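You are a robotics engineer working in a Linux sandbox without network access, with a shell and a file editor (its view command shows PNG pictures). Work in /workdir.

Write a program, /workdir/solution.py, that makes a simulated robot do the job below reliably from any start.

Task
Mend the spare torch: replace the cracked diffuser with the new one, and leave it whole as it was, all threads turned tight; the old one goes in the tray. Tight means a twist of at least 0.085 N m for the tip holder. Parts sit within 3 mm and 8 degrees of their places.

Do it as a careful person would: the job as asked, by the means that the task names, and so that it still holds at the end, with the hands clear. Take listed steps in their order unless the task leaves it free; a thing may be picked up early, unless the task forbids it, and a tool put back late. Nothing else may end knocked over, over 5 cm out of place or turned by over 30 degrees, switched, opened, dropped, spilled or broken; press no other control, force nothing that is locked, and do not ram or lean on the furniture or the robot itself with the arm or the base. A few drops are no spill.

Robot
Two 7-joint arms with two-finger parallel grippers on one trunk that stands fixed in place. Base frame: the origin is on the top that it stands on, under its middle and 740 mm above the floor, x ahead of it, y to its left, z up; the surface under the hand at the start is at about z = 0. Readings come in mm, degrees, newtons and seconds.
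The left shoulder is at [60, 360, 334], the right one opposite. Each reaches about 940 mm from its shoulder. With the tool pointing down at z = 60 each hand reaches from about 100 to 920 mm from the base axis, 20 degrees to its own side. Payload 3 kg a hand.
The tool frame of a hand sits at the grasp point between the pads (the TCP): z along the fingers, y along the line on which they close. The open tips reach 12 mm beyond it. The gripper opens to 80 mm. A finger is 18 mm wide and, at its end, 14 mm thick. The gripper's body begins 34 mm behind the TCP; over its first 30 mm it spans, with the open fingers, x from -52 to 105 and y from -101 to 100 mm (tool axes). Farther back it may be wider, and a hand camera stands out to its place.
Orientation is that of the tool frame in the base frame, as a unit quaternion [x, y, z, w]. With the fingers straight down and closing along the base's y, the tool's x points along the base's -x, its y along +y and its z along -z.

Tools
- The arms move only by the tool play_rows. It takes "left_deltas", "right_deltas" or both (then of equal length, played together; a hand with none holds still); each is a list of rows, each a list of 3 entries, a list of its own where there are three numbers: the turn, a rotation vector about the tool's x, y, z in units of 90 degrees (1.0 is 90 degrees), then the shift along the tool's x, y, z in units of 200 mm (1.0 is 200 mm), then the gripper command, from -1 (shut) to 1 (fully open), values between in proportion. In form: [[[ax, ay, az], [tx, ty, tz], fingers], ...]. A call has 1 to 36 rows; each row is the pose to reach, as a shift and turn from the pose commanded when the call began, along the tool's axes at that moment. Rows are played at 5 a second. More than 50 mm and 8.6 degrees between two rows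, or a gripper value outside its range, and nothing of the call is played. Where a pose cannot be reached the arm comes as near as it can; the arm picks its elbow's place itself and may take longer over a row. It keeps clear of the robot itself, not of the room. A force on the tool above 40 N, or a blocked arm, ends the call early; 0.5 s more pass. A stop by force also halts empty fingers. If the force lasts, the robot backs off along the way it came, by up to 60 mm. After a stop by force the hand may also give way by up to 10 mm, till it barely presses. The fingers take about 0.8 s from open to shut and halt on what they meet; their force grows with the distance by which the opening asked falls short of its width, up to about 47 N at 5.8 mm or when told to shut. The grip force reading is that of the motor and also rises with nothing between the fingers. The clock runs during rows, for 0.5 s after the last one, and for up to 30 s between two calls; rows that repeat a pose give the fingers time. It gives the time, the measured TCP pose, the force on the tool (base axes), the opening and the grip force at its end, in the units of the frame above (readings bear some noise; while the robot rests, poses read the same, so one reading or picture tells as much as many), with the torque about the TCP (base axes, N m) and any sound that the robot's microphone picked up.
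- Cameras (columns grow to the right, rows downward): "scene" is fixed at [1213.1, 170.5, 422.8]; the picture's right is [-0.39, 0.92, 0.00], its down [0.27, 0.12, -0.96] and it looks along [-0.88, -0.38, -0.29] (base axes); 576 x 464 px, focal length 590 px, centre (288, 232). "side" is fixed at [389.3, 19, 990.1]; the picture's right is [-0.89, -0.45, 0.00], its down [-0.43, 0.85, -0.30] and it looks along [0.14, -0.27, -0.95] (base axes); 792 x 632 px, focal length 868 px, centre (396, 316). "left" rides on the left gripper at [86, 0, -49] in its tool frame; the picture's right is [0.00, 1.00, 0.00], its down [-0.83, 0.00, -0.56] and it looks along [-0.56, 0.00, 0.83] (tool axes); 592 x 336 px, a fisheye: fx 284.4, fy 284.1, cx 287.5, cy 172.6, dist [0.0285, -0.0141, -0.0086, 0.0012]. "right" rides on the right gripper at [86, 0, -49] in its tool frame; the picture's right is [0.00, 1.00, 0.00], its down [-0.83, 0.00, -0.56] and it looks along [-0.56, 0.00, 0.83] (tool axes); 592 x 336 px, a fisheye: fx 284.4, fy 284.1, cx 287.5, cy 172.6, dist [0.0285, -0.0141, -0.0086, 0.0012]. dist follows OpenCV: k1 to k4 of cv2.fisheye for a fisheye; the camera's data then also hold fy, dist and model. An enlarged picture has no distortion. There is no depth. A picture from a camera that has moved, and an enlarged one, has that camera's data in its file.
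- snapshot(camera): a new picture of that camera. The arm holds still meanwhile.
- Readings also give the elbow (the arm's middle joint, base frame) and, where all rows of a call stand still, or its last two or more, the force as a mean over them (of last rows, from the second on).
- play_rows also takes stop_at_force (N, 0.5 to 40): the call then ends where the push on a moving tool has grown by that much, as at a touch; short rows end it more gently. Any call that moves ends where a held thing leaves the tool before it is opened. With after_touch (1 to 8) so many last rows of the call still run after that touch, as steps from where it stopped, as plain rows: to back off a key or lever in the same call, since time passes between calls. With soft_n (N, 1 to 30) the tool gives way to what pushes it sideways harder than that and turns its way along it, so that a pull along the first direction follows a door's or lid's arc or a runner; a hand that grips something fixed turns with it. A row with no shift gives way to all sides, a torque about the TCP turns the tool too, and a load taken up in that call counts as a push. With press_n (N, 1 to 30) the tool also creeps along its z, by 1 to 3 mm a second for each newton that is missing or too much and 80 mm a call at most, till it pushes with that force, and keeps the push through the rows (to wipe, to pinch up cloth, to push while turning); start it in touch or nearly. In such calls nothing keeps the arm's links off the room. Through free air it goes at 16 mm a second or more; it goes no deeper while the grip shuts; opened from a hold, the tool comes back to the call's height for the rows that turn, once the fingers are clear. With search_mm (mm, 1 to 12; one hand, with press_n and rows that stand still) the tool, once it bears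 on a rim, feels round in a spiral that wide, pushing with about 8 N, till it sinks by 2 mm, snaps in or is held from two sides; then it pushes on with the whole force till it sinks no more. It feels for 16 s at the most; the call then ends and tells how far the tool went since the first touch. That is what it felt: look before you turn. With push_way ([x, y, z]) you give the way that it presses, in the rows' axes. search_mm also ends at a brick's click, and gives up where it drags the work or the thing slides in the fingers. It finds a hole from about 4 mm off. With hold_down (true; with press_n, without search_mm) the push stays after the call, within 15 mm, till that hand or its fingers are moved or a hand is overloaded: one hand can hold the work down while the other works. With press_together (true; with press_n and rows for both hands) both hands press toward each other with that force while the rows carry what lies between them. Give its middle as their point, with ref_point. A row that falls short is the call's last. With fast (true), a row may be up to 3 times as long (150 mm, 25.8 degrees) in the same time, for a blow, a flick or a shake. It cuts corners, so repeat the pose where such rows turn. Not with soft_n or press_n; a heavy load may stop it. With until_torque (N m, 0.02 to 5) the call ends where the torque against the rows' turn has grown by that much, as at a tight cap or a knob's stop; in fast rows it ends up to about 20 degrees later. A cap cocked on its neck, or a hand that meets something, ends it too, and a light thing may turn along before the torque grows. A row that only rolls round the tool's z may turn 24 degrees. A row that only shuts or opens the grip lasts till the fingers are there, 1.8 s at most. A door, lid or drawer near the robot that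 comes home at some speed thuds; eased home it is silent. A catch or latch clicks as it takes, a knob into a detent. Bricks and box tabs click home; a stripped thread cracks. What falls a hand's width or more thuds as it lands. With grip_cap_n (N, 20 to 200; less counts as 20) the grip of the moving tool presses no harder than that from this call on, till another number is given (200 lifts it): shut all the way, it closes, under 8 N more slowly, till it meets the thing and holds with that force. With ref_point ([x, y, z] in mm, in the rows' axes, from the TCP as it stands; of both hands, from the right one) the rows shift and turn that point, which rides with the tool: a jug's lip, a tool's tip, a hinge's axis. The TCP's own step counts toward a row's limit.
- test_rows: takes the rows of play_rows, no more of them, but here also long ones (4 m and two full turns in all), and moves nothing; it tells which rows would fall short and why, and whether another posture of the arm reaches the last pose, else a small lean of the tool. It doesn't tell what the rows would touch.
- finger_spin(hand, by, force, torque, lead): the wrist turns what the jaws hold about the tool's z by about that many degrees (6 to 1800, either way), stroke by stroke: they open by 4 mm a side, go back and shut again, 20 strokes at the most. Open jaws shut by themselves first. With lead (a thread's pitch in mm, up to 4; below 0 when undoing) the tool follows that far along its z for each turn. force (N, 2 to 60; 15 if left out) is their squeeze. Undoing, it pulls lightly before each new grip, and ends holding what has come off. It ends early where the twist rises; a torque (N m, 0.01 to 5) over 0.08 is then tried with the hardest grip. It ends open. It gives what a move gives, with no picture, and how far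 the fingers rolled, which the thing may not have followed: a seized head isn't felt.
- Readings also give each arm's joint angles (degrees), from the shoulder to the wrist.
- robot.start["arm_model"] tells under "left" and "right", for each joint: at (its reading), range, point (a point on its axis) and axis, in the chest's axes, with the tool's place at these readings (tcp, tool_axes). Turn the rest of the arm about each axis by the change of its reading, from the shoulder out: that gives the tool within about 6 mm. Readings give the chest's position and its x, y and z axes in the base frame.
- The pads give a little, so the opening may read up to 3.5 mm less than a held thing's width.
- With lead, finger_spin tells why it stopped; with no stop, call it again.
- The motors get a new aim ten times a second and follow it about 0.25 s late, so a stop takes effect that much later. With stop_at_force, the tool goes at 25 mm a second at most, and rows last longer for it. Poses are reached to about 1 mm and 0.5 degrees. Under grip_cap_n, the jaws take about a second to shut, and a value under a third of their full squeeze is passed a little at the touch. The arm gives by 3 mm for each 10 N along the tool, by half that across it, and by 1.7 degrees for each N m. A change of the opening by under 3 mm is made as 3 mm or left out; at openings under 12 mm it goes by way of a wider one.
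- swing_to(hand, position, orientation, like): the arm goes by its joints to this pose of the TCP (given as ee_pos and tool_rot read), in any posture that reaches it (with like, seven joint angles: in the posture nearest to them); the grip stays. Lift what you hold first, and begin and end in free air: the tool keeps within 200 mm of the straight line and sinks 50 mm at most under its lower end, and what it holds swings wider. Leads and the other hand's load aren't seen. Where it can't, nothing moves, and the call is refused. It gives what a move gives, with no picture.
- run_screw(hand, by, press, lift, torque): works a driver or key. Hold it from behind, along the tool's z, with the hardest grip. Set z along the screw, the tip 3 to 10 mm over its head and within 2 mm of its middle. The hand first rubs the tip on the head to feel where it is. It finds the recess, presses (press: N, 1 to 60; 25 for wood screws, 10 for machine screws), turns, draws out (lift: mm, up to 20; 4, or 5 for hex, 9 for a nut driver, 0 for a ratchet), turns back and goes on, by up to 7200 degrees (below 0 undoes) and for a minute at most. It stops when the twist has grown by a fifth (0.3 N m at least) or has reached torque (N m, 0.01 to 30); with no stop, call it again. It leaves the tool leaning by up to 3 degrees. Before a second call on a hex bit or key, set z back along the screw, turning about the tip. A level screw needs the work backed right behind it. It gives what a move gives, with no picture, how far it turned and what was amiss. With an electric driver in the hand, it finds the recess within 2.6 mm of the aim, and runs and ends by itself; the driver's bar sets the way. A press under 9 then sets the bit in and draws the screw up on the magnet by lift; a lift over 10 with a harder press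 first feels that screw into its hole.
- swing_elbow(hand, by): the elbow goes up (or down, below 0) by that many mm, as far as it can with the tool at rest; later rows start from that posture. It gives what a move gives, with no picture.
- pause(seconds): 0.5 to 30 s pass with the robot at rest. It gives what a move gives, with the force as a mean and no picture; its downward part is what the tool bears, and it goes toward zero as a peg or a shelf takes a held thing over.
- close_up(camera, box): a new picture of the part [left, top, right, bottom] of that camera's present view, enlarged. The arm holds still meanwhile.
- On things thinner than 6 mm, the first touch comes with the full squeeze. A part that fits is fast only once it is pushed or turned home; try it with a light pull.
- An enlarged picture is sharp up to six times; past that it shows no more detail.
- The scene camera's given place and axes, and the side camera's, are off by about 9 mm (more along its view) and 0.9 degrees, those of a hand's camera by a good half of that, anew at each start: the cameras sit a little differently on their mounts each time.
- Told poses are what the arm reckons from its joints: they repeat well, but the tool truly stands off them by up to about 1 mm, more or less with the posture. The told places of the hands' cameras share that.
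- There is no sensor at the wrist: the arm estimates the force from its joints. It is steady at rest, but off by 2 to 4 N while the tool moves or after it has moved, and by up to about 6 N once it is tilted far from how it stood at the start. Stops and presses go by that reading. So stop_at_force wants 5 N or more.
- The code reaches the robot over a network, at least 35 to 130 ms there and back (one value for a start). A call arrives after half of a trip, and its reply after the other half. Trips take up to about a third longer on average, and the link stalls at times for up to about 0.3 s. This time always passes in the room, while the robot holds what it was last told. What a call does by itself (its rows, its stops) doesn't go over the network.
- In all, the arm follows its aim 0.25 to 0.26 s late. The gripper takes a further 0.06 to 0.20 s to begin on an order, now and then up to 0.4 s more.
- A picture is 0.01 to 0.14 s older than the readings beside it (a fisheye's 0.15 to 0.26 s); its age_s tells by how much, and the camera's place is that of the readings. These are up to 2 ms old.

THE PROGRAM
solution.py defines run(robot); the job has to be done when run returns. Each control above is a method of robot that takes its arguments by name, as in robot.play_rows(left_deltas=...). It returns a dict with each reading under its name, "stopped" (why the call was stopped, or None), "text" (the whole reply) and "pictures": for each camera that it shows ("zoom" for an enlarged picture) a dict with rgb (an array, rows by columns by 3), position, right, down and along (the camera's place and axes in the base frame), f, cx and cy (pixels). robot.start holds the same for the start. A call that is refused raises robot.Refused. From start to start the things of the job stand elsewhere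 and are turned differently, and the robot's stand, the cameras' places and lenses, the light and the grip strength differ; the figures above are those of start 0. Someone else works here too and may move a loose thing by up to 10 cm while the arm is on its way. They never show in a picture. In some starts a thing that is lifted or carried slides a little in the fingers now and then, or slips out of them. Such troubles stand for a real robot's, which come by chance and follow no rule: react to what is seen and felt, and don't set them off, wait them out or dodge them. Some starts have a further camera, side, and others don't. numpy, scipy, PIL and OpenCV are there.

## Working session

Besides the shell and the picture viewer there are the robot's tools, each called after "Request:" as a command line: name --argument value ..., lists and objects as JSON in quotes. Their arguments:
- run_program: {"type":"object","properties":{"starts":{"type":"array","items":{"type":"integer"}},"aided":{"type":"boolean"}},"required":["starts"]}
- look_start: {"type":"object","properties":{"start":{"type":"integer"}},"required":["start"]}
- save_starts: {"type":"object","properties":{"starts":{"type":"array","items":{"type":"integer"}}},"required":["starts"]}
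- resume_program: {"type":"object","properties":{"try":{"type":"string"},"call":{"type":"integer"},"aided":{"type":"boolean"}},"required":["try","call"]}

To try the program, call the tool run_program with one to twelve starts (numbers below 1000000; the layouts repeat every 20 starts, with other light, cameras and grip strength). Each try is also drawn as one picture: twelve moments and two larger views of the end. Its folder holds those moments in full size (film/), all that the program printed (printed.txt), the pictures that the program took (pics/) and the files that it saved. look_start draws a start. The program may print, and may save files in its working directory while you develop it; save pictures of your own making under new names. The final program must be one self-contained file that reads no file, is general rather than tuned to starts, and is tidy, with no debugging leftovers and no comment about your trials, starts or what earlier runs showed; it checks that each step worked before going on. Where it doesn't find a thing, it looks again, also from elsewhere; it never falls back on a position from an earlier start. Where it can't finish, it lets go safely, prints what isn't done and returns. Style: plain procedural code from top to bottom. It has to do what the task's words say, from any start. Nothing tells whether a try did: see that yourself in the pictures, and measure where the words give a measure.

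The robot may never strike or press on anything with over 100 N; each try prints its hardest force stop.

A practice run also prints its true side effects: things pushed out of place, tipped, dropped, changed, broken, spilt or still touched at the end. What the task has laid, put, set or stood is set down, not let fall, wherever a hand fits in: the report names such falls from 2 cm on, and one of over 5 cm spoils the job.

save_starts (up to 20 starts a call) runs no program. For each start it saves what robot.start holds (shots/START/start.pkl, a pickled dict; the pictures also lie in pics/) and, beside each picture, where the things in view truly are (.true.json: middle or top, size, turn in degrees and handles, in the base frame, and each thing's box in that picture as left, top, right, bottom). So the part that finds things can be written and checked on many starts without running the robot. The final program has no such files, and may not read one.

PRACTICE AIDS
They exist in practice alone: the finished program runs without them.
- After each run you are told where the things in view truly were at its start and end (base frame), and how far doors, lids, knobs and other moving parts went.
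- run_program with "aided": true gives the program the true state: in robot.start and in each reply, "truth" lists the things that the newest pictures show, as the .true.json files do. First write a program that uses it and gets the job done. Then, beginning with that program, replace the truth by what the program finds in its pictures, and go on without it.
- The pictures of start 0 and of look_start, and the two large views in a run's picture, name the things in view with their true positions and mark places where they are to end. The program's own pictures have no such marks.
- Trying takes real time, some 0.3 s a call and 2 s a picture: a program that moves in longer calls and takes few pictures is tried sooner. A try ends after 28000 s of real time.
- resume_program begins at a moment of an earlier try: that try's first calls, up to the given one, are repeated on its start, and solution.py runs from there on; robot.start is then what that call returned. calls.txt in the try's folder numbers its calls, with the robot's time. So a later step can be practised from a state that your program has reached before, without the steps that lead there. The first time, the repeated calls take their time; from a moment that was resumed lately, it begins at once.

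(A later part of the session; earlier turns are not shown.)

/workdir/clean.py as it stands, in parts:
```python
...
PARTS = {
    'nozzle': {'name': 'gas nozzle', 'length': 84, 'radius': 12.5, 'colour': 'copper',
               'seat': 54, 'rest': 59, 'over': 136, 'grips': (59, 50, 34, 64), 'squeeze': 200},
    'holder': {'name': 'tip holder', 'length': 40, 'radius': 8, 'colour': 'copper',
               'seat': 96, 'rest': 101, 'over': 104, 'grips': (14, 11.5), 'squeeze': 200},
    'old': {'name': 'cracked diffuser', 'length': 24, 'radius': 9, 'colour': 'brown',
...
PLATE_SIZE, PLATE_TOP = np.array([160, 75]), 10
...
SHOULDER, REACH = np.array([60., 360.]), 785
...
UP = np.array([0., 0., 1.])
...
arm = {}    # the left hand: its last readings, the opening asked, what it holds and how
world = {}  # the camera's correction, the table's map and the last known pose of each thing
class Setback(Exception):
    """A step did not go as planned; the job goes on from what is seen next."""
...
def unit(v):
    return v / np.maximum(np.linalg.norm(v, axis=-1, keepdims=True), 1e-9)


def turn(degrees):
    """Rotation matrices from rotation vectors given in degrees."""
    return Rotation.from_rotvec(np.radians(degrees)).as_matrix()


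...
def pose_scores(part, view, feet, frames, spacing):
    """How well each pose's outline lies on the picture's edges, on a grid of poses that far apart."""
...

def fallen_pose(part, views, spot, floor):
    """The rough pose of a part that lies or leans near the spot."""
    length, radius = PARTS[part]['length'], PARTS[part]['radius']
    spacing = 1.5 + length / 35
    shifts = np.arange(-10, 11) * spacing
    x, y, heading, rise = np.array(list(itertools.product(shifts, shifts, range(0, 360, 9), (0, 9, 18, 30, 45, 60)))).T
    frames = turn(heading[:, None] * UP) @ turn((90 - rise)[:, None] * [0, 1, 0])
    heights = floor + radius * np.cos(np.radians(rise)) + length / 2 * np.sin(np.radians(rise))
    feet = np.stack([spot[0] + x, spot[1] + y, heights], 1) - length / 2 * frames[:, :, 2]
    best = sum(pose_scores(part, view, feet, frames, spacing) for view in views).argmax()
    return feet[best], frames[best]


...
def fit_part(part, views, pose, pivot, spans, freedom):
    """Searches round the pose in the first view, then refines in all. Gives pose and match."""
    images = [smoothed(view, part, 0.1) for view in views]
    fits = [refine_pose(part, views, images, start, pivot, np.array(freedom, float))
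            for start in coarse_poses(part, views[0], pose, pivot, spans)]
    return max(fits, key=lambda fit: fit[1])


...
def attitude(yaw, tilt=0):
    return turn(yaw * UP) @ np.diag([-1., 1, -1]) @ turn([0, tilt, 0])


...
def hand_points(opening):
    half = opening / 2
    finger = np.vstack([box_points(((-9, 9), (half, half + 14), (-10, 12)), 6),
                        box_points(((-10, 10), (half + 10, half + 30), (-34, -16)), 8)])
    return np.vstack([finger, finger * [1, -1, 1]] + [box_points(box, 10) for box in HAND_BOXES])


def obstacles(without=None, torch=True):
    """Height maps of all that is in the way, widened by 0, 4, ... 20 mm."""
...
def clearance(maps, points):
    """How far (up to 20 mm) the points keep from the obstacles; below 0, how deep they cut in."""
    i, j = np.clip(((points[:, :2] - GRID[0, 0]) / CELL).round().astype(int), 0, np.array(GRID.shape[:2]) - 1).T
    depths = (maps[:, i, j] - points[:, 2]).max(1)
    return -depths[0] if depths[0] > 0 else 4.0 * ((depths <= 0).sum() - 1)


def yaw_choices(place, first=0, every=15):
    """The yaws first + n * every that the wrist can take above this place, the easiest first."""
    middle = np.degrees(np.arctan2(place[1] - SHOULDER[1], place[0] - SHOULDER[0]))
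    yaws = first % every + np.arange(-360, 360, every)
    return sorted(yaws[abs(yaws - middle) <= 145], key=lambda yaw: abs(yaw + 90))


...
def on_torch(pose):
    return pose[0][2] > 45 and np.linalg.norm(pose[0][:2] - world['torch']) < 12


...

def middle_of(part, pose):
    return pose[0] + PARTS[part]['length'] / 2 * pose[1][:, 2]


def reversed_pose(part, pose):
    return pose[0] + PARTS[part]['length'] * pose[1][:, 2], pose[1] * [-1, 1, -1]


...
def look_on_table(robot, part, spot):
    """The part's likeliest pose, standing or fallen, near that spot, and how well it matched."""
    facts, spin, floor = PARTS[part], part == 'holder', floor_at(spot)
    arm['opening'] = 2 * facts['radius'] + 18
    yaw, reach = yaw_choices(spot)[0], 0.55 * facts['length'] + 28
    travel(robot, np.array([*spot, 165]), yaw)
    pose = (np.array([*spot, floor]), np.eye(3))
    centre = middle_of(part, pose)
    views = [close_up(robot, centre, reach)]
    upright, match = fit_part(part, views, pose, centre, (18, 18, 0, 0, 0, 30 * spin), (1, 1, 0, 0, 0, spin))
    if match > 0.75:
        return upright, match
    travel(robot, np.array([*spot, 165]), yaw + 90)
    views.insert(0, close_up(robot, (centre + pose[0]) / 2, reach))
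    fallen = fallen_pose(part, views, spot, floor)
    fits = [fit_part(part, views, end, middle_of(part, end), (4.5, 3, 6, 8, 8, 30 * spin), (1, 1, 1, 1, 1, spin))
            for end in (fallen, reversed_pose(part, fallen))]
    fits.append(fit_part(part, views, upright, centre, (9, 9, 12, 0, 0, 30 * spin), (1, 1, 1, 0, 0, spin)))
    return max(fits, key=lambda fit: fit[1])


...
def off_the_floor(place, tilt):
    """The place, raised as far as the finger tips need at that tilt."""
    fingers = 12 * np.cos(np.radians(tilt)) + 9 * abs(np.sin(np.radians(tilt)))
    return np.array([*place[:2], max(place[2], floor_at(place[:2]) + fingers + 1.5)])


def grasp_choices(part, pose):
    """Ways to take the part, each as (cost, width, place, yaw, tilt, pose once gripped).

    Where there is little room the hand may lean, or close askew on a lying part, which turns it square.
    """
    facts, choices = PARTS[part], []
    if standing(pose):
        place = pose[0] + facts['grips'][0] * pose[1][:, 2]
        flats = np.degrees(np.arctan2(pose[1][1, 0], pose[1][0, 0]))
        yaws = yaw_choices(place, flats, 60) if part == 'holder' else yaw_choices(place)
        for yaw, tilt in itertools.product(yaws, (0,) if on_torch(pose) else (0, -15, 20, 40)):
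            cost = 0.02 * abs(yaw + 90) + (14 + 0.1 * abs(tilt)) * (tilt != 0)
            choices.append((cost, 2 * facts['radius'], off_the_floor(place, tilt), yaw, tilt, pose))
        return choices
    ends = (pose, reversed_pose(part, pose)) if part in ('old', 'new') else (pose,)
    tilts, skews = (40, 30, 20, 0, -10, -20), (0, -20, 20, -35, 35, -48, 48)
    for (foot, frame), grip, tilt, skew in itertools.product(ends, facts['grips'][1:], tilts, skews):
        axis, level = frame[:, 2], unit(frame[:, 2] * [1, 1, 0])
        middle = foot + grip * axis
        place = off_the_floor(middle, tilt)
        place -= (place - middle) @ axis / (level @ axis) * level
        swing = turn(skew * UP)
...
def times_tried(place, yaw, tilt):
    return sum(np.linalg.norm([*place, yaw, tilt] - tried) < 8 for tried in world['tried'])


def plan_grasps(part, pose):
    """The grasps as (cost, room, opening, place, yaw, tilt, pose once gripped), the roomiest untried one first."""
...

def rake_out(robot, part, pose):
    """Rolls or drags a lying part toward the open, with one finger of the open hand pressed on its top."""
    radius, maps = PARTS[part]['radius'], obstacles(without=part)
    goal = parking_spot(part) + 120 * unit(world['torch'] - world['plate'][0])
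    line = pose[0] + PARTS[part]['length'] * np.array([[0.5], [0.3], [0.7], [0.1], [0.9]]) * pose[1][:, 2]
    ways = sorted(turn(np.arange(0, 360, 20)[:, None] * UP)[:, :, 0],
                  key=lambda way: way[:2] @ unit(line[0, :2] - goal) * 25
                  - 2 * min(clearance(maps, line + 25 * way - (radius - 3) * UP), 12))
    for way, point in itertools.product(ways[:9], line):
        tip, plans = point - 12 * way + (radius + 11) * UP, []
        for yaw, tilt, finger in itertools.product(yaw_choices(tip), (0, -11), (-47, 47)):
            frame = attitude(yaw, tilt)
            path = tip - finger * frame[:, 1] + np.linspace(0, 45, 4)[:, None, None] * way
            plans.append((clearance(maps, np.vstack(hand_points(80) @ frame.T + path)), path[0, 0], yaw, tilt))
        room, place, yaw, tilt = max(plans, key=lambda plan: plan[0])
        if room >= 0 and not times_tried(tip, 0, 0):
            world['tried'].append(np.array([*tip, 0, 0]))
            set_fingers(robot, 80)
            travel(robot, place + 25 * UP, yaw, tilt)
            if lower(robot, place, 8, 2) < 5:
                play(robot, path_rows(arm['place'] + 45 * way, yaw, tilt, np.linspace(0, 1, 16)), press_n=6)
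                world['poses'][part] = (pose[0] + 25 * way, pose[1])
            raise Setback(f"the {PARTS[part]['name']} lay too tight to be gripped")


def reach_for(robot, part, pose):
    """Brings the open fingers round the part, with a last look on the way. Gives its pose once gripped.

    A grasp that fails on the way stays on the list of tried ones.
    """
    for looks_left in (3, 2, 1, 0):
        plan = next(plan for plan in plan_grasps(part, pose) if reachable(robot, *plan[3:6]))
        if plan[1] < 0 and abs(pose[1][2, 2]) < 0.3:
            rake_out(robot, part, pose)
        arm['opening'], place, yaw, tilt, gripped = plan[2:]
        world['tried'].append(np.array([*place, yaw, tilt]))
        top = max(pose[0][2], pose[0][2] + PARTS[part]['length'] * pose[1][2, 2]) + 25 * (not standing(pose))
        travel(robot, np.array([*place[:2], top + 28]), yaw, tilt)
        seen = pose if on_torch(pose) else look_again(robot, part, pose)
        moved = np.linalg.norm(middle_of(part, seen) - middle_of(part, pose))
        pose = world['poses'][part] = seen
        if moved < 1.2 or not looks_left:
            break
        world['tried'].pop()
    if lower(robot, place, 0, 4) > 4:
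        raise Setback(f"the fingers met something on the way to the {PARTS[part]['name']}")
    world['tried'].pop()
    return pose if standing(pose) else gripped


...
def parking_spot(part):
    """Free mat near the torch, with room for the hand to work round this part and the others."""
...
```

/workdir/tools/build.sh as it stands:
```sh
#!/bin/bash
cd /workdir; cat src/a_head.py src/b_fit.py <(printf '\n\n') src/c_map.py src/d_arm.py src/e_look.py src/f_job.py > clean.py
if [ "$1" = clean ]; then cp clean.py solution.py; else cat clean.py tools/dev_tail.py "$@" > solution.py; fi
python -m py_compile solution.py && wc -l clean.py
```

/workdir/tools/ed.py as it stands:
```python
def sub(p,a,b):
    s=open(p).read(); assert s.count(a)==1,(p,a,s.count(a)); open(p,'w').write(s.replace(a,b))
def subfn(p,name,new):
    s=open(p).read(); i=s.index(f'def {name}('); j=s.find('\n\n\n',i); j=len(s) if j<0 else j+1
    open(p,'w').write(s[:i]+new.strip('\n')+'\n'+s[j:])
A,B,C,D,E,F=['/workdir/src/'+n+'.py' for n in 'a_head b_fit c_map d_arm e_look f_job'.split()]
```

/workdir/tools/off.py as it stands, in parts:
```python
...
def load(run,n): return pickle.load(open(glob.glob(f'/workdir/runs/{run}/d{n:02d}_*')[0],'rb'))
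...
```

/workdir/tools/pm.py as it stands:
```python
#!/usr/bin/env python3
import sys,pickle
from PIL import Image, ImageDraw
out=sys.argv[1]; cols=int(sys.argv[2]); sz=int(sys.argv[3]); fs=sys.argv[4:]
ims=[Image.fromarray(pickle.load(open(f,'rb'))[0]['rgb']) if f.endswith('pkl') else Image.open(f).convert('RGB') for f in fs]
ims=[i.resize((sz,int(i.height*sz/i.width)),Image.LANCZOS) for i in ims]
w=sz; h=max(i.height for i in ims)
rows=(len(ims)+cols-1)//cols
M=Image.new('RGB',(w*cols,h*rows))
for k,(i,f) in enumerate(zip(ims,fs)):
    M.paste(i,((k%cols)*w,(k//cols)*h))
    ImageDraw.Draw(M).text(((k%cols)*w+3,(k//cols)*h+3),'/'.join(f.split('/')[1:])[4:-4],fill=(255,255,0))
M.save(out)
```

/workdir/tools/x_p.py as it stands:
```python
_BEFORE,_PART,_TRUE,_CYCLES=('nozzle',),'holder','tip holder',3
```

```bash
cd /workdir; cat > /tmp/t2.py <<'EOF'
import pickle,sys,glob,time
exec(open('/workdir/clean.py').read())
np.set_printoptions(precision=1,suppress=True,linewidth=200)
world.update(pickle.load(open('runs/027_start12/world.pkl','rb')))
arm.update(holds=None)
world['poses']['nozzle']=(np.array([318.,-91,0]),np.eye(3))
for part,spot in (('holder',(425.1,-60)),('holder',(401,-105)),('holder',(425,-66)),('holder',(425,-118)),('new',(425.1,-60)),('nozzle',(425.1,-60))):
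    pose=(np.array([*spot,8.]),np.eye(3)); world['poses'][part]=pose
    maps=obstacles(without=part)
    print(part,spot)
    for tilt in (-45,-30,-15,0,20,40,55,70):
        place=off_the_floor(pose[0]+PARTS[part]['grips'][0]*UP,tilt)
        ys=np.arange(-195,105,15)
        print('%4d'%tilt,' '.join('%3d'%clearance(maps,hand_points(24 if part!='nozzle' else 33)@attitude(y,tilt).T+place+0.1*UP) for y in ys))
    print('    ',' '.join('%3d'%y for y in ys))
    world['poses'][part]=None
EOF
python /tmp/t2.py
```

```text
holder (425.1, -60)
 -45 -92 -92 -92 -92 -86 -79 -79 -25 -79 -79 -86 -92 -92 -107 -101 -107 -80 -76 -71 -71
 -30 -92 -92 -92 -90 -85 -83 -26 -26 -26 -83 -85 -90 -92 -92 -92 -92 -78 -73 -61 -61
 -15 -92 -92 -91 -90 -88 -38 -38 -36 -38 -38 -88 -90 -91 -92 -92 -92 -81 -59 -52 -52
   0 -92 -92 -92 -92 -92 -46 -46 -46 -46 -46 -92 -92 -92 -92 -92 -92 -92 -46 -46 -46
  20 -92 -92 -92 -92 -82 -66 -54 -57 -54 -66 -82 -92 -92 -92 -92 -89 -87 -86 -26 -23
  40 -92 -92 -92 -88 -79 -75 -68 -68 -68 -75 -79 -88 -92 -92 -92 -89 -86 -80 -80 -22
  55 -92 -92 -92 -86 -82 -79 -79 -79 -79 -79 -82 -86 -92 -92 -92 -92 -85 -81 -77 -24
  70 -92 -92 -90 -88 -84 -92 -92 -100 -92 -84 -86 -88 -90 -92 -92 -92 -92 -79 -28 -28
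     -195 -180 -165 -150 -135 -120 -105 -90 -75 -60 -45 -30 -15   0  15  30  45  60  75  90
holder (401, -105)
 -45 -84 -76 -69 -65 -65 -76 -80 -84 -92 -92 -92 -95 -101 -101 -89 -40 -79 -82 -86 -92
 -30 -82 -78 -61 -61 -61 -73 -82 -87 -92 -92 -92 -90 -87 -83 -83 -26 -41 -83 -87 -90
 -15 -92 -71 -52 -52 -52 -71 -87 -92 -92 -92 -92 -90 -88 -87 -43 -38 -38 -87 -88 -90
   0 -92 -46 -46 -46 -46 -46 -92 -92 -92 -92 -92 -92 -92 -46 -46 -46 -46 -46 -92 -92
  20 -87 -86  -7 -22 -34 -86 -87 -89 -92 -92 -92 -92 -87 -71 -54 -54 -54 -71 -87 -92
  40 -86 -83 -80 -36 -48 -80 -86 -89 -92 -92 -92 -92 -83 -75 -62 -68 -68 -75 -83 -88
  55 -92 -81 -77 -51 -77 -81 -88 -92 -92 -92 -92 -89 -82 -79 -73 -72 -72 -79 -82 -86
  70 -92 -89 -75 -68 -72 -99 -118 -111 -118 -99 -90 -88 -86 -84 -92 -92 -92 -84 -86 -88
     -195 -180 -165 -150 -135 -120 -105 -90 -75 -60 -45 -30 -15   0  15  30  45  60  75  90
holder (425, -66)
 -45 -92 -92 -92 -92 -89 -86 -82 -28 -82 -86 -89 -92 -92 -107 -107 -107 -84 -80 -76 -65
 -30 -92 -92 -92 -92 -87 -87 -83 -30 -83 -87 -87 -92 -92 -92 -92 -92 -87 -82 -73 -56
 -15 -92 -92 -92 -91 -90 -88 -87 -38 -87 -88 -90 -91 -92 -92 -92 -92 -92 -87 -71 -52
   0 -92 -92 -92 -92 -92 -92 -46 -46 -46 -92 -92 -92 -92 -92 -92 -92 -92 -92 -46 -46
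  20 -92 -92 -92 -92 -92 -87 -71 -54 -71 -87 -92 -92 -92 -92 -92 -90 -89 -87 -86 -37
  40 -92 -92 -92 -92 -88 -83 -75 -62 -75 -83 -88 -92 -92 -92 -92 -92 -89 -86 -83 -28
  55 -92 -92 -92 -89 -86 -82 -79 -65 -79 -82 -86 -89 -92 -92 -92 -92 -92 -88 -81 -28
  70 -92 -92 -90 -88 -86 -86 -84 -76 -84 -86 -86 -88 -90 -92 -92 -92 -92 -92 -83 -28
     -195 -180 -165 -150 -135 -120 -105 -90 -75 -60 -45 -30 -15   0  15  30  45  60  75  90
holder (425, -118)
 -45 -92 -92 -92 -88 -84 -76 -65 -65 -65 -76 -84 -107 -107 -107 -92 -92 -86 -82 -79 -23
 -30 -92 -92 -92 -92 -82 -78 -61 -61 -61 -78 -82 -92 -92 -92 -92 -90 -87 -83 -26 -30
 -15 -92 -92 -92 -92 -92 -71 -52 -52 -52 -71 -92 -92 -92 -92 -92 -90 -88 -87 -38 -38
   0 -92 -92 -92 -92 -92 -46 -46 -46 -46 -46 -92 -92 -92 -92 -92 -92 -92 -46 -46 -46
  20 -92 -92 -92 -89 -87 -86 -37 -23 -37 -86 -87 -89 -92 -92 -92 -92 -87 -71 -54 -54
  40 -92 -92 -92 -92 -86 -83 -80 -22 -80 -83 -86 -92 -92 -92 -92 -88 -83 -75 -62 -62
  55 -92 -92 -92 -92 -88 -81 -77 -34 -77 -81 -88 -92 -92 -92 -92 -86 -82 -79 -72 -72
  70 -90 -92 -92 -92 -92 -118 -137 -137 -137 -124 -92 -92 -92 -92 -90 -88 -86 -84 -92 -92
     -195 -180 -165 -150 -135 -120 -105 -90 -75 -60 -45 -30 -15   0  15  30  45  60  75  90
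new (425.1, -60)
 -45 -89 -89 -89 -89 -83 -77 -77 -22 -77 -77 -83 -89 -89 -105 -98 -105 -78 -74 -69 -69
 -30 -89 -89 -89 -87 -83 -80 -23 -23 -23 -80 -83 -87 -89 -89 -89 -89 -75 -70 -58 -58
 -15 -88 -88 -87 -86 -85 -35 -35 -33 -35 -35 -85 -86 -87 -88 -88 -88 -78 -56 -48 -48
   0 -86 -86 -86 -86 -86 -40 -40 -40 -40 -40 -86 -86 -86 -86 -86 -86 -86 -40 -40 -40
  20 -89 -89 -89 -89 -78 -63 -51 -54 -51 -63 -78 -89 -89 -89 -89 -86 -84 -83 -23 -20
  40 -89 -89 -89 -85 -77 -73 -65 -65 -65 -73 -77 -85 -89 -89 -89 -86 -84 -78 -78 -20
  55 -89 -89 -89 -82 -79 -76 -76 -76 -76 -76 -79 -82 -89 -89 -89 -89 -81 -78 -74 -21
  70 -87 -87 -85 -83 -79 -87 -87 -95 -87 -79 -81 -83 -85 -87 -87 -87 -87 -74 -23 -23
     -195 -180 -165 -150 -135 -120 -105 -90 -75 -60 -45 -30 -15   0  15  30  45  60  75  90
nozzle (425.1, -60)
 -45 -51 -51 -51 -51 -45 -39   0   8   0 -39 -45 -51 -51 -51 -51 -47 -40 -36 -31 -31
 -30 -51 -51 -51 -49 -45 -42   0   8   0 -42 -45 -49 -51 -51 -51 -51 -42 -32 -20 -20
 -15 -50 -50 -50 -48 -47   0   4   4   4   0 -47 -48 -50 -50 -50 -50 -40 -10 -10 -10
   0 -48 -48 -48 -48 -48  -2  -2  -2  -2  -2 -48 -48 -48 -48 -48 -48 -48  -2  -2  -2
  20 -51 -51 -51 -51 -40 -14 -13 -16 -13 -14 -40 -51 -51 -51 -51 -48 -46 -45   4   4
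  40 -51 -51 -51 -47 -39 -35 -27 -27 -27 -35 -39 -47 -51 -51 -51 -48 -46 -40   0   8
  55 -51 -51 -51 -44 -41 -38 -38 -38 -38 -38 -41 -44 -51 -51 -51 -51 -47 -36   0   8
  70 -49 -49 -47 -45 -43 -49 -49 -57 -49 -41 -43 -45 -47 -49 -49 -49 -49 -36   0   8
     -195 -180 -165 -150 -135 -120 -105 -90 -75 -60 -45 -30 -15   0  15  30  45  60  75  90
```

```bash
cd /workdir; sed -i 's/np.array(\[318.,-91,0\])/np.array([280.,-91,0])/' /tmp/t2.py; python /tmp/t2.py | head -50
```

```text
holder (425.1, -60)
 -45 -92 -92 -92 -92 -86 -79 -79 -25 -79 -79 -86 -92 -92 -92 -92 -88 -80 -76 -71 -71
 -30 -92 -92 -92 -90 -85 -83 -26 -26 -26 -83 -85 -90 -92 -92 -92 -92 -78 -73 -61 -61
 -15 -92 -92 -91 -90 -88 -38 -38 -36 -38 -38 -88 -90 -91 -92 -92 -92 -81 -59 -52 -52
   0 -92 -92 -92 -92 -92 -46 -46 -46 -46 -46 -92 -92 -92 -92 -92 -92 -92 -46 -46 -46
  20 -92 -92 -92 -92 -82 -66 -54 -57 -54 -66 -82 -92 -92 -92 -92 -89 -87 -86 -26 -23
  40 -92 -92 -92 -88 -79 -75 -68 -68 -68 -75 -79 -88 -92 -92 -92 -89 -86 -80 -80 -22
  55 -92 -92 -92 -86 -82 -79 -79 -79 -79 -79 -82 -86 -92 -92 -92 -92 -85 -81 -77 -24
  70 -92 -92 -90 -88 -84 -92 -92 -100 -92 -84 -86 -88 -90 -92 -92 -92 -92 -79 -28 -28
     -195 -180 -165 -150 -135 -120 -105 -90 -75 -60 -45 -30 -15   0  15  30  45  60  75  90
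holder (401, -105)
 -45 -84 -76 -69 -65 -65 -76 -80 -84 -92 -92 -92 -92 -94 -94 -79 -23 -79 -82 -86 -92
 -30 -82 -78 -61 -61 -61 -73 -82 -87 -92 -92 -92 -90 -87 -83 -83 -26 -26 -83 -87 -90
 -15 -92 -71 -52 -52 -52 -71 -87 -92 -92 -92 -92 -90 -88 -87 -38 -38 -38 -87 -88 -90
   0 -92 -46 -46 -46 -46 -46 -92 -92 -92 -92 -92 -92 -92 -46 -46 -46 -46 -46 -92 -92
  20 -87 -86  -7 -22 -23 -86 -87 -89 -92 -92 -92 -92 -87 -71 -54 -54 -54 -71 -87 -92
  40 -86 -83 -80 -19 -28 -80 -86 -89 -92 -92 -92 -92 -83 -75 -62 -68 -68 -75 -83 -88
  55 -92 -81 -77 -38 -77 -81 -88 -92 -92 -92 -92 -89 -82 -79 -73 -72 -72 -79 -82 -86
  70 -92 -83 -75 -63 -68 -99 -118 -111 -118 -99 -90 -88 -86 -84 -92 -92 -92 -84 -86 -88
     -195 -180 -165 -150 -135 -120 -105 -90 -75 -60 -45 -30 -15   0  15  30  45  60  75  90
holder (425, -66)
 -45 -92 -92 -92 -92 -89 -86 -82 -28 -82 -86 -89 -92 -92 -92 -92 -88 -84 -80 -76 -65
 -30 -92 -92 -92 -92 -87 -87 -83 -30 -83 -87 -87 -92 -92 -92 -92 -92 -87 -82 -73 -56
 -15 -92 -92 -92 -91 -90 -88 -87 -38 -87 -88 -90 -91 -92 -92 -92 -92 -92 -87 -71 -52
   0 -92 -92 -92 -92 -92 -92 -46 -46 -46 -92 -92 -92 -92 -92 -92 -92 -92 -92 -46 -46
  20 -92 -92 -92 -92 -92 -87 -71 -54 -71 -87 -92 -92 -92 -92 -92 -90 -89 -87 -86 -37
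  40 -92 -92 -92 -92 -88 -83 -75 -62 -75 -83 -88 -92 -92 -92 -92 -92 -89 -86 -83 -28
  55 -92 -92 -92 -89 -86 -82 -79 -65 -79 -82 -86 -89 -92 -92 -92 -92 -92 -88 -81 -28
  70 -92 -92 -90 -88 -86 -86 -84 -76 -84 -86 -86 -88 -90 -92 -92 -92 -92 -92 -83 -28
     -195 -180 -165 -150 -135 -120 -105 -90 -75 -60 -45 -30 -15   0  15  30  45  60  75  90
holder (425, -118)
 -45 -92 -92 -92 -88 -84 -76 -65 -65 -65 -76 -84 -88 -92 -92 -92 -92 -86 -82 -79 -23
 -30 -92 -92 -92 -92 -82 -78 -61 -61 -61 -78 -82 -92 -92 -92 -92 -90 -87 -83 -26 -30
 -15 -92 -92 -92 -92 -92 -71 -52 -52 -52 -71 -92 -92 -92 -92 -92 -90 -88 -87 -38 -38
   0 -92 -92 -92 -92 -92 -46 -46 -46 -46 -46 -92 -92 -92 -92 -92 -92 -92 -46 -46 -46
  20 -92 -92 -92 -89 -87 -86 -37 -23 -37 -86 -87 -89 -92 -92 -92 -92 -87 -71 -54 -54
  40 -92 -92 -92 -92 -86 -83 -80 -22 -80 -83 -86 -92 -92 -92 -92 -88 -83 -75 -62 -62
  55 -92 -92 -92 -92 -88 -81 -77 -34 -77 -81 -88 -92 -92 -92 -92 -86 -82 -79 -72 -72
  70 -90 -92 -92 -92 -92 -118 -137 -137 -137 -124 -92 -92 -92 -92 -90 -88 -86 -84 -92 -92
     -195 -180 -165 -150 -135 -120 -105 -90 -75 -60 -45 -30 -15   0  15  30  45  60  75  90
new (425.1, -60)
 -45 -89 -89 -89 -89 -83 -77 -77 -22 -77 -77 -83 -89 -89 -89 -89 -85 -78 -74 -69 -69
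 -30 -89 -89 -89 -87 -83 -80 -23 -23 -23 -80 -83 -87 -89 -89 -89 -89 -75 -70 -58 -58
 -15 -88 -88 -87 -86 -85 -35 -35 -33 -35 -35 -85 -86 -87 -88 -88 -88 -78 -56 -48 -48
   0 -86 -86 -86 -86 -86 -40 -40 -40 -40 -40 -86 -86 -86 -86 -86 -86 -86 -40 -40 -40
  20 -89 -89 -89 -89 -78 -63 -51 -54 -51 -63 -78 -89 -89 -89 -89 -86 -84 -83 -23 -20
  40 -89 -89 -89 -85 -77 -73 -65 -65 -65 -73 -77 -85 -89 -89 -89 -86 -84 -78 -78 -20
  55 -89 -89 -89 -82 -79 -76 -76 -76 -76 -76 -79 -82 -89 -89 -89 -89 -81 -78 -74 -21
  70 -87 -87 -85 -83 -79 -87 -87 -95 -87 -79 -81 -83 -85 -87 -87 -87 -87 -74 -23 -23
     -195 -180 -165 -150 -135 -120 -105 -90 -75 -60 -45 -30 -15   0  15  30  45  60  75  90
```

```bash
cd /workdir; python - <<'EOF'
import json,glob
f=sorted(glob.glob('shots/*/pics/*true.json')+glob.glob('shots/*/*true.json'))[:1]
print(f)
for x in f: print(open(x).read()[:3000])
EOF
python tools/pm.py /tmp/a.png 3 420 runs/027_start12/f041_holder.jpg runs/027_start12/f043_holder.jpg runs/027_start12/f019_wide.jpg
```

```text
['shots/0/pics/000_left.true.json']
{"time_s": 0.0, "things": [{"name": "diffuser", "centre": [311.0, -105.0, 12.0], "size": [18.0, 18.0, 24.0], "yaw": 180.0, "tilt": 0, "foot_top_z": [0.0, 24.0], "box": [160, -60, 183, -41]}, {"name": "tip holder", "centre": [425.0, -190.0, 116.0], "size": [14.0, 16.0, 40.0], "yaw": -180.0, "tilt": 0, "foot_top_z": [96.0, 136.0], "box": [78, 40, 85, 49]}, {"name": "gas nozzle", "centre": [425.0, -190.0, 96.0], "size": [25.0, 25.0, 84.0], "yaw": -180.0, "tilt": 0, "foot_top_z": [54.0, 138.0], "box": [70, 23, 122, 57]}, {"name": "scrap tray", "top": [655.0, -140.0, 4.0], "size": [104.0, 79.0], "yaw": -180.0}, {"name": "leaflet", "centre": [535.0, -474.0, 133.0], "size": [420.0, 193.0, 265.0], "yaw": -178.0, "tilt": 0, "foot_top_z":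 [0.0, 265.0], "box": [-27, -48, 131, 299]}, {"name": "tray", "centre": [655.0, -140.0, 12.0], "size": [110.0, 85.0, 24.0], "yaw": -180.0, "tilt": 0, "foot_top_z": [0.0, 24.0], "box": [146, 124, 203, 184]}]}
```

View /tmp/a.png

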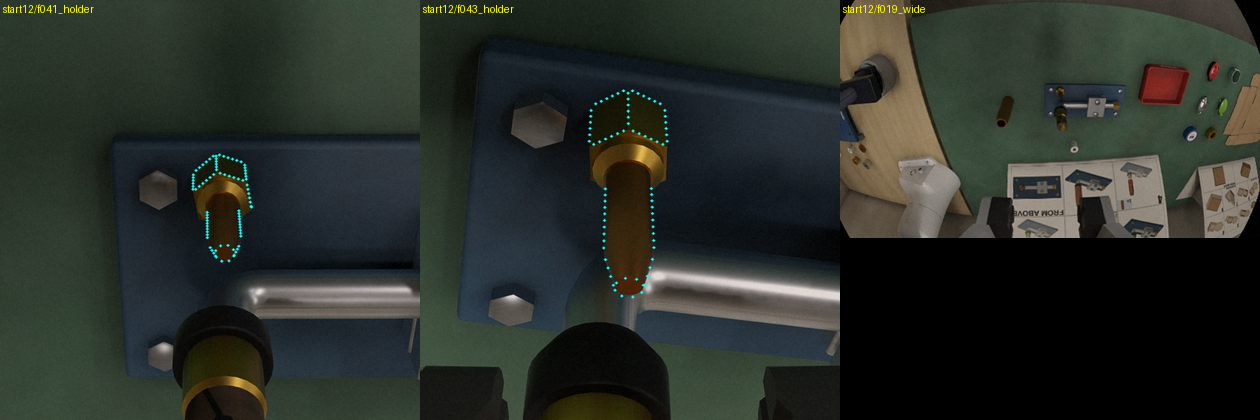

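```bash
cd /workdir; cp -r src src_bak027; python - <<'EOF'
exec(open('tools/ed.py').read())
subfn(B,'fallen_pose','''def fallen_poses(part, views, spot, floor):
    """The likeliest rough poses of a part that has fallen near the spot: one lying, one leaning."""
    length, radius = PARTS[part]['length'], PARTS[part]['radius']
    spacing = 1.5 + length / 35
    shifts = np.arange(-10, 11) * spacing
    for rises in ((-9, 0) if part == 'holder' else (0,), (9, 18, 30, 45, 60)):
        x, y, heading, rise = np.array(list(itertools.product(shifts, shifts, range(0, 360, 9), rises))).T
        frames = turn(heading[:, None] * UP) @ turn((90 - rise)[:, None] * [0, 1, 0])
        heights = floor + radius * np.cos(np.radians(rise)) + length / 2 * np.sin(np.radians(rise))
        feet = np.stack([spot[0] + x, spot[1] + y, heights], 1) - length / 2 * frames[:, :, 2]
        best = sum(pose_scores(part, view, feet, frames, spacing) for view in views).argmax()
        yield feet[best], frames[best]
''')
sub(E,'''    fallen = fallen_pose(part, views, spot, floor)
    fits = [fit_part(part, views, end, middle_of(part, end), (4.5, 3, 6, 8, 8, 30 * spin), (1, 1, 1, 1, 1, spin))
            for end in (fallen, reversed_pose(part, fallen))]
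''','''    fits = [fit_part(part, views, end, middle_of(part, end), (4.5, 3, 6, 8, 8, 30 * spin), (1, 1, 1, 1, 1, spin))
            for fallen in fallen_poses(part, views, spot, floor) for end in (fallen, reversed_pose(part, fallen))]
''')
sub(F,"(0,) if on_torch(pose) else (0, -15, 20, 40))","(0,) if on_torch(pose) else (0, -15, 20, -30, 40))")
subfn(F,'rake_out','''def rake_out(robot, part, pose):
    """Rolls or drags the part toward the open, with one finger of the open hand pressed on its top."""
    axis, maps = pose[1][:, 2], obstacles(without=part)
    goal = parking_spot(part) + 120 * unit(world['torch'] - world['plate'][0])
    shares, lead = ((0.5, 0.3, 0.7, 0.1, 0.9), 12) if lying(pose) else ((axis[2] > 0,), 5)
    line = pose[0] + PARTS[part]['length'] * np.outer(shares, axis)
    crest = PARTS[part]['radius'] * np.hypot(*axis[:2]) * UP
    base = (line - crest if lying(pose) else middle_of(part, pose)[None] * [1, 1, 0] + PLATE_TOP * UP) + 3 * UP
    ways = sorted(turn(np.arange(0, 360, 20)[:, None] * UP)[:, :, 0],
                  key=lambda way: way[:2] @ unit(line[0, :2] - goal) * 25
                  - 2 * min(clearance(maps, base + 25 * way), 12))
    for way, point in itertools.product(ways[:9], line):
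        tip, plans = point + crest - lead * way + 11 * UP, []
        for yaw, tilt, finger in itertools.product(yaw_choices(tip), (0, -11, 25, -25, 40), (-47, 47)):
            frame = attitude(yaw, tilt)
            path = tip + 12 * (-UP - frame[:, 2]) - finger * frame[:, 1] + np.linspace(0, 45, 4)[:, None, None] * way
            room = clearance(maps, np.vstack(hand_points(80) @ frame.T + path))
            plans.append((0.1 * abs(tilt) - min(room, 12), room, path[0, 0], yaw, tilt))
        for _, room, place, yaw, tilt in sorted(plans, key=lambda plan: plan[0]):
            if room >= 0 and not times_tried(tip, 0, 0) and reachable(robot, place, yaw, tilt):
                world['tried'].append(np.array([*tip, 0, 0]))
                set_fingers(robot, 80)
                travel(robot, place + 25 * UP, yaw, tilt)
                if lower(robot, place, 8, 2) < 8:
                    rows = path_rows(arm['place'] + 45 * way, yaw, tilt, np.linspace(0, 1, 16))
                    play(robot, rows, press_n=6, push_way=(-UP @ arm['frame']).tolist())
                    world['poses'][part] = (pose[0] + 25 * way, pose[1])
                raise Setback(f"the {PARTS[part]['name']} was too hemmed in to be gripped")
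''')
sub(F,"if plan[1] < 0 and abs(pose[1][2, 2]) < 0.3:","if plan[1] < (0 if lying(pose) else -10) and not on_torch(pose):")
sub(E,'''def middle_of(''','''def lying(pose):
    return abs(pose[1][2, 2]) < 0.3


def middle_of(''')
EOF
tools/build.sh tools/x_cycle.py tools/x_p.py
cat > /tmp/t3.py <<'EOF'
import pickle,sys,glob,time
exec(open('/workdir/clean.py').read())
np.set_printoptions(precision=1,suppress=True,linewidth=200)
world.update(pickle.load(open('runs/027_start12/world.pkl','rb')))
arm.update(holds=None)
world['poses']['nozzle']=(np.array([318.,-91,0]),np.eye(3))
def reachable(robot,place,yaw,tilt): return abs(tilt)<12 or attitude(yaw, tilt)[:2, 2] @ unit(place[:2] - SHOULDER) <= 0.45
def set_fingers(*a): pass
def travel(r,p,y,t): print('   rake at',p,y,t,end=' ')
def lower(*a): return 0
def path_rows(p,*a): print('way',(p-arm['place'])/45)
def play(*a,**k): pass
arm.update(place=np.zeros(3),frame=np.eye(3))
for part in ('holder','new','nozzle'):
  for spot in ((425.1,-60),(401,-105),(425,-66),(425,-118),(400,-90),(445,-62),(425,-45),(385,-90),(470,-55)):
    pose=(np.array([*spot,8.]),np.eye(3)); keep=world['poses'][part]; world['poses'][part]=pose; world['tried']=[]
    plan=next(p for p in plan_grasps(part,pose) if reachable(0,*p[3:6]))
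    print(part,spot,'room',plan[1],plan[4:6]); t=time.process_time()
    if plan[1]<-10:
        try: rake_out(0,part,pose); print('   no rake',time.process_time()-t)
        except Setback: pass
    world['poses'][part]=keep
EOF
python /tmp/t3.py
```

```text
1192 clean.py
holder (425.1, -60) room -46.4 (np.float64(-120.0), 0)
   rake at [474.6 -59.3  82.9] -90 -25 way [-0.5  0.9  0. ]
holder (401, -105) room -46.4 (np.float64(-120.0), 0)
   rake at [ 449.1 -126.3   81.2] -105 40 way [-0.9  0.3  0. ]
holder (425, -66) room -92.4 (np.float64(-120.0), 0)
   rake at [385.4 -49.6  81.2] 75 40 way [-0.8  0.6  0. ]
holder (425, -118) room -46.4 (np.float64(-120.0), 0)
   rake at [ 473.1 -139.3   81.2] -105 40 way [-0.9  0.3  0. ]
holder (400, -90) room -46.4 (np.float64(-180.0), 0)
   rake at [397.4 -47.3  82.9] -180 25 way [-0.5  0.9  0. ]
holder (445, -62) room -28.4 (np.float64(-120.0), -30)
   rake at [495.8 -60.1  82.9] -90 -25 way [-0.8  0.6  0. ]
holder (425, -45) room -28.292304845413263 (np.float64(-120.0), -30)
   rake at [381.8 -45.9  83.8] -90 -11 way [-0.8  0.6  0. ]
holder (385, -90) room -47.9 (np.float64(-180.0), 0)
   rake at [385.2 -47.3  83.8] 0 -11 way [-0.5  0.9  0. ]
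holder (470, -55) room -28.4 (np.float64(-180.0), 0)
   rake at [449.  -18.6  84. ] -150 0 way [-0.5  0.9  0. ]
new (425.1, -60) room -32.39137515658507 (np.int64(75), 20)
   no rake 1.9499120649999995
new (401, -105) room -35.46955644651608 (np.int64(-120), 20)
   rake at [ 362.3 -122.9   65.2] -75 40 way [-0.9 -0.3  0. ]
new (425, -66) room -35.46955644651608 (np.int64(75), 20)
   no rake 2.0290236640000003
new (425, -118) room -35.46955644651608 (np.int64(-90), 20)
   rake at [ 383.  -125.7   65.2] -90 40 way [-1.  0.  0.]
new (400, -90) room -35.46955644651608 (np.int64(-165), 20)
   rake at [395.8 -47.9  66.9] -180 25 way [-0.2  1.   0. ]
new (445, -62) room -22.176311449430898 (np.int64(90), 20)
   no rake 2.2691459120000026
new (425, -45) room 0.0 (np.int64(-90), -30)
new (385, -90) room -41.900000000000006 (np.int64(-150), 0)
   rake at [383.6 -47.9  67.8] 0 -11 way [-0.2  1.   0. ]
new (470, -55) room -22.9 (np.int64(-105), 0)
   rake at [521.7 -51.6  66.9] -90 -25 way [-0.9  0.3  0. ]
nozzle (425.1, -60) room 0.0 (np.int64(60), 20)
nozzle (401, -105) room 4.0 (np.int64(-165), 20)
nozzle (425, -66) room 0.0 (np.int64(75), 20)
nozzle (425, -118) room 4.0 (np.int64(-105), 20)
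nozzle (400, -90) room 4.0 (np.int64(-180), 20)
nozzle (445, -62) room 0.0 (np.int64(30), 20)
nozzle (425, -45) room 4.0 (np.int64(-135), -15)
nozzle (385, -90) room 4.0 (np.int64(-165), 40)
nozzle (470, -55) room 0.0 (np.int64(-105), 0)
```

```bash
cd /workdir; python - <<'EOF'
exec(open('tools/ed.py').read())
sub(F,'''        flats = np.degrees(np.arctan2(pose[1][1, 0], pose[1][0, 0]))
        yaws = yaw_choices(place, flats, 60) if part == 'holder' else yaw_choices(place)
        for yaw, tilt in itertools.product(yaws, (0,) if on_torch(pose) else (0, -15, 20, -30, 40)):
            cost = 0.02 * abs(yaw + 90) + (14 + 0.1 * abs(tilt)) * (tilt != 0)
            choices.append((cost, 2 * facts['radius'], off_the_floor(place, tilt), yaw, tilt, pose))
''','''        flats = np.degrees(np.arctan2(pose[1][1, 0], pose[1][0, 0])) * (part == 'holder')
        yaws = yaw_choices(place, flats, 60 if part == 'holder' and on_torch(pose) else 15)
        for yaw, tilt in itertools.product(yaws, (0,) if on_torch(pose) else (0, -15, 20, -30, 40)):
            off_flats = part == 'holder' and round(yaw - flats) % 60 != 0
            cost = 0.02 * abs(yaw + 90) + (14 + 0.1 * abs(tilt)) * (tilt != 0) + 18 * off_flats
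            choices.append((cost, 2 * facts['radius'], off_the_floor(place, tilt), yaw, tilt, pose))
''')
EOF
tools/build.sh tools/x_cycle.py tools/x_p.py; python /tmp/t3.py | head -18
```

```text
1193 clean.py
holder (425.1, -60) room -46.4 (np.float64(-120.0), 0)
   rake at [474.6 -59.3  82.9] -90 -25 way [-0.5  0.9  0. ]
holder (401, -105) room -7.600365045265036 (np.float64(-165.0), 20)
holder (425, -66) room -46.4 (np.float64(-90.0), 0)
   rake at [385.4 -49.6  81.2] 75 40 way [-0.8  0.6  0. ]
holder (425, -118) room -46.4 (np.float64(-120.0), 0)
   rake at [ 473.1 -139.3   81.2] -105 40 way [-0.9  0.3  0. ]
holder (400, -90) room -46.4 (np.float64(-180.0), 0)
   rake at [397.4 -47.3  82.9] -180 25 way [-0.5  0.9  0. ]
holder (445, -62) room -28.4 (np.float64(-120.0), -30)
   rake at [495.8 -60.1  82.9] -90 -25 way [-0.8  0.6  0. ]
holder (425, -45) room -0.9551362713290757 (np.float64(-90.0), -30)
holder (385, -90) room -47.9 (np.float64(-180.0), 0)
   rake at [385.2 -47.3  83.8] 0 -11 way [-0.5  0.9  0. ]
holder (470, -55) room -28.4 (np.float64(-180.0), 0)
   rake at [449.  -18.6  84. ] -150 0 way [-0.5  0.9  0. ]
new (425.1, -60) room -32.39137515658507 (np.float64(75.0), 20)
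   no rake 2.0594127560000004
```

Request:
run_program --starts '[1,6,12,23]' --aided true

```text
start 1: the program ran to its end; ended at 1661 s after 450 calls; force stops 0; side effects: none; picture: runs/028_start1/film.png
truly, at the start (base frame, mm): diffuser middle [292.0, -87.0, 12.0], turned -5.0 degrees; tip holder middle [425.0, -90.0, 116.0], turned -180.0 degrees; gas nozzle middle [425.0, -90.0, 96.0], turned -180.0 degrees; scrap tray top [655.0, -40.0, 4.0], turned -180.0 degrees; leaflet middle [495.0, -313.0, 133.0], turned 179.0 degrees
truly, at the end (base frame, mm): diffuser middle [292.0, -87.0, 12.0], turned -5.0 degrees; tip holder middle [425.0, -90.0, 116.0], turned -163.0 degrees; gas nozzle middle [425.0, 25.0, 42.0], turned -180.0 degrees; cracked diffuser middle [425.0, -90.0, 84.0], turned 178.0 degrees; scrap tray top [655.0, -40.0, 4.0], turned -180.0 degrees; leaflet middle [495.0, -313.0, 133.0], turned 179.0 degrees; tray middle [655.0, -40.0, 12.0], turned -180.0 degrees
Setback: the tip holder slipped out of the fingers.
cycle 0: off at [ 402. -104.   30.] axis [0. 0. 1.]
Setback: the tip holder is no longer where it was.
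Setback: the tip holder was too hemmed in to be gripped.
cycle 0: on, 585 s, truth [425.0, -90.0, 116.0]
Setback: the tip holder slipped out of the fingers.
cycle 1: off at [ 337. -152.   20.] axis [0. 0. 1.]
cycle 1: on, 334 s, truth [425.0, -90.0, 116.0]
Setback: the tip holder slipped out of the fingers.
cycle 2: off at [ 299. -120.    6.] axis [ 0.94  0.32 -0.12]
Setback: the tip holder did not go onto the torch.
Setback: the tip holder did not go onto the torch.
cycle 2: on, 642 s, truth [425.0, -90.0, 116.0]

start 6: the program ran to its end; ended at 2662 s after 763 calls; force stops 0; side effects: none; picture: runs/028_start6/film.png
truly, at the start (base frame, mm): diffuser middle [392.0, 81.0, 12.0], turned -175.0 degrees; tip holder middle [425.0, -90.0, 116.0], turned -180.0 degrees; gas nozzle middle [425.0, -90.0, 96.0], turned -180.0 degrees; scrap tray top [655.0, -40.0, 4.0], turned -180.0 degrees; leaflet middle [387.0, -353.0, 133.0], turned 177.0 degrees
truly, at the end (base frame, mm): diffuser middle [392.0, 81.0, 12.0], turned -175.0 degrees; tip holder middle [425.0, -90.0, 116.0], turned -162.0 degrees; gas nozzle middle [318.0, -90.0, 42.0], turned 134.0 degrees; cracked diffuser middle [425.0, -89.0, 84.0], turned -171.0 degrees; scrap tray top [655.0, -40.0, 4.0], turned -180.0 degrees; leaflet middle [387.0, -353.0, 133.0], turned 177.0 degrees; tray middle [655.0, -40.0, 12.0], turned -180.0 degrees
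Setback: the tip holder slipped out of the fingers.
cycle 0: off at [452.  -4.   5.] axis [ 0.54  0.83 -0.14]
Setback: the tip holder is no longer where it was.
cycle 0: on, 542 s, truth [425.0, -90.0, 116.0]
Setback: the tip holder slipped out of the fingers.
cycle 1: off at [458.  25.  20.] axis [0. 0. 1.]
cycle 1: on, 393 s, truth [425.0, -90.0, 116.0]
Setback: the tip holder slipped out of the fingers.
cycle 2: off at [428. -62.  30.] axis [0. 0. 1.]
Setback: the tip holder was too hemmed in to be gripped.
Setback: the fingers met something on the way to the tip holder.
Setback: the tip holder is no longer where it was.
Setback: the tip holder was too hemmed in to be gripped.
Setback: the tip holder was too hemmed in to be gripped.
Setback: the tip holder was too hemmed in to be gripped.
Setback: the fingers did not close on the tip holder.
Setback: the tip holder slipped out of the fingers.
Setback: the tip holder did not go onto the torch.
Setback: the tip holder did not go onto the torch.
Setback: the tip holder cannot be held upright over the torch with this grip.
Setback: the tip holder cannot be held upright over the torch with this grip.
cycle 2: on, 1627 s, truth [425.0, -90.0, 116.0]

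start 12: the program ran to its end; ended at 5760 s after 1653 calls; force stops 4, the hardest at 40 N; side effects: none; picture: runs/028_start12/film.png
truly, at the start (base frame, mm): diffuser middle [465.0, -208.0, 12.0], turned -171.0 degrees; tip holder middle [425.0, -90.0, 116.0], turned -180.0 degrees; gas nozzle middle [425.0, -90.0, 96.0], turned -180.0 degrees; scrap tray top [655.0, -40.0, 4.0], turned -180.0 degrees; leaflet middle [513.0, -363.0, 133.0], turned -177.0 degrees
truly, at the end (base frame, mm): diffuser middle [465.0, -208.0, 12.0], turned -171.0 degrees; tip holder middle [413.0, -74.0, 28.0], turned 105.0 degrees; gas nozzle middle [318.0, -90.0, 42.0], turned 135.0 degrees; cracked diffuser middle [424.0, -90.0, 84.0], turned 180.0 degrees; scrap tray top [655.0, -40.0, 4.0], turned -180.0 degrees; leaflet middle [513.0, -363.0, 133.0], turned -177.0 degrees; tray middle [655.0, -40.0, 12.0], turned -180.0 degrees
Setback: the tip holder slipped out of the fingers.
cycle 0: off at [425. -60.  30.] axis [0. 0. 1.]
Setback: the tip holder was too hemmed in to be gripped.
cycle 0: on, 602 s, truth [425.0, -90.0, 116.0]
Setback: the tip holder slipped out of the fingers.
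cycle 1: off at [413. -73.  30.] axis [0. 0. 1.]
Setback: the fingers met something on the way to the tip holder.
Setback: the fingers met something on the way to the tip holder.
Setback: the fingers met something on the way to the tip holder.
Setback: the fingers met something on the way to the tip holder.
Setback: the fingers met something on the way to the tip holder.
Setback: the fingers met something on the way to the tip holder.
Setback: the fingers met something on the way to the tip holder.
Setback: the fingers met something on the way to the tip holder.
Setback: the fingers met something on the way to the tip holder.
Setback: the fingers met something on the way to the tip holder.
Setback: the fingers met something on the way to the tip holder.
Setback: the fingers met something on the way to the tip holder.
Setback: the hand met something on its way down.
Setback: the fingers met something on the way to the tip holder.
Setback: the fingers met something on the way to the tip holder.
Setback: the fingers met something on the way to the tip holder.
Setback: the hand met something on its way down.
Setback: the hand met something on its way down.
Setback: the hand met something on its way down.
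Setback: the hand met something on its way down.
Setback: the fingers met something on the way to the tip holder.
Setback: the fingers met something on the way to the tip holder.
Setback: the fingers met something on the way to the tip holder.
Setback: the fingers met something on the way to the tip holder.
FAILED the tip holder could not be put on

start 23: the program ran to its end; ended at 1996 s after 487 calls; force stops 0; side effects: none; picture: runs/028_start23/film.png
truly, at the start (base frame, mm): diffuser middle [509.0, -228.0, 12.0], turned 17.0 degrees; tip holder middle [425.0, -40.0, 116.0], turned -180.0 degrees; gas nozzle middle [425.0, -40.0, 96.0], turned -180.0 degrees; scrap tray top [655.0, 10.0, 4.0], turned -180.0 degrees; leaflet middle [511.0, -379.0, 133.0], turned 175.0 degrees; tray middle [655.0, 10.0, 12.0], turned -180.0 degrees; ladybird middle [799.0, 56.0, 10.0], turned -100.0 degrees; mouse middle [802.0, -39.0, 11.0], turned -95.0 degrees; wax tin middle [800.0, -130.0, 10.0], turned 180.0 degrees; napkin ring middle [890.0, 61.0, 10.0], turned -180.0 degrees
truly, at the end (base frame, mm): diffuser middle [509.0, -228.0, 12.0], turned 17.0 degrees; tip holder middle [425.0, -40.0, 116.0], turned -26.0 degrees; gas nozzle middle [318.0, -40.0, 42.0], turned 135.0 degrees; cracked diffuser middle [425.0, -40.0, 84.0], turned 178.0 degrees; scrap tray top [655.0, 10.0, 4.0], turned -180.0 degrees; tray middle [655.0, 10.0, 12.0], turned -180.0 degrees; leaflet middle [511.0, -379.0, 133.0], turned 175.0 degrees
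Setback: the tip holder slipped out of the fingers.
cycle 0: off at [425.  -6.  30.] axis [0. 0. 1.]
Setback: the tip holder was too hemmed in to be gripped.
cycle 0: on, 403 s, truth [425.0, -40.0, 116.0]
Setback: the tip holder slipped out of the fingers.
cycle 1: off at [425. -17.  30.] axis [0. 0. 1.]
Setback: the tip holder was too hemmed in to be gripped.
Setback: the tip holder was too hemmed in to be gripped.
Setback: the tip holder was too hemmed in to be gripped.
cycle 1: on, 1169 s, truth [425.0, -40.0, 116.0]
Setback: the tip holder slipped out of the fingers.
cycle 2: off at [423.  63.  20.] axis [0. 0. 1.]
cycle 2: on, 327 s, truth [425.0, -40.0, 116.0]
```

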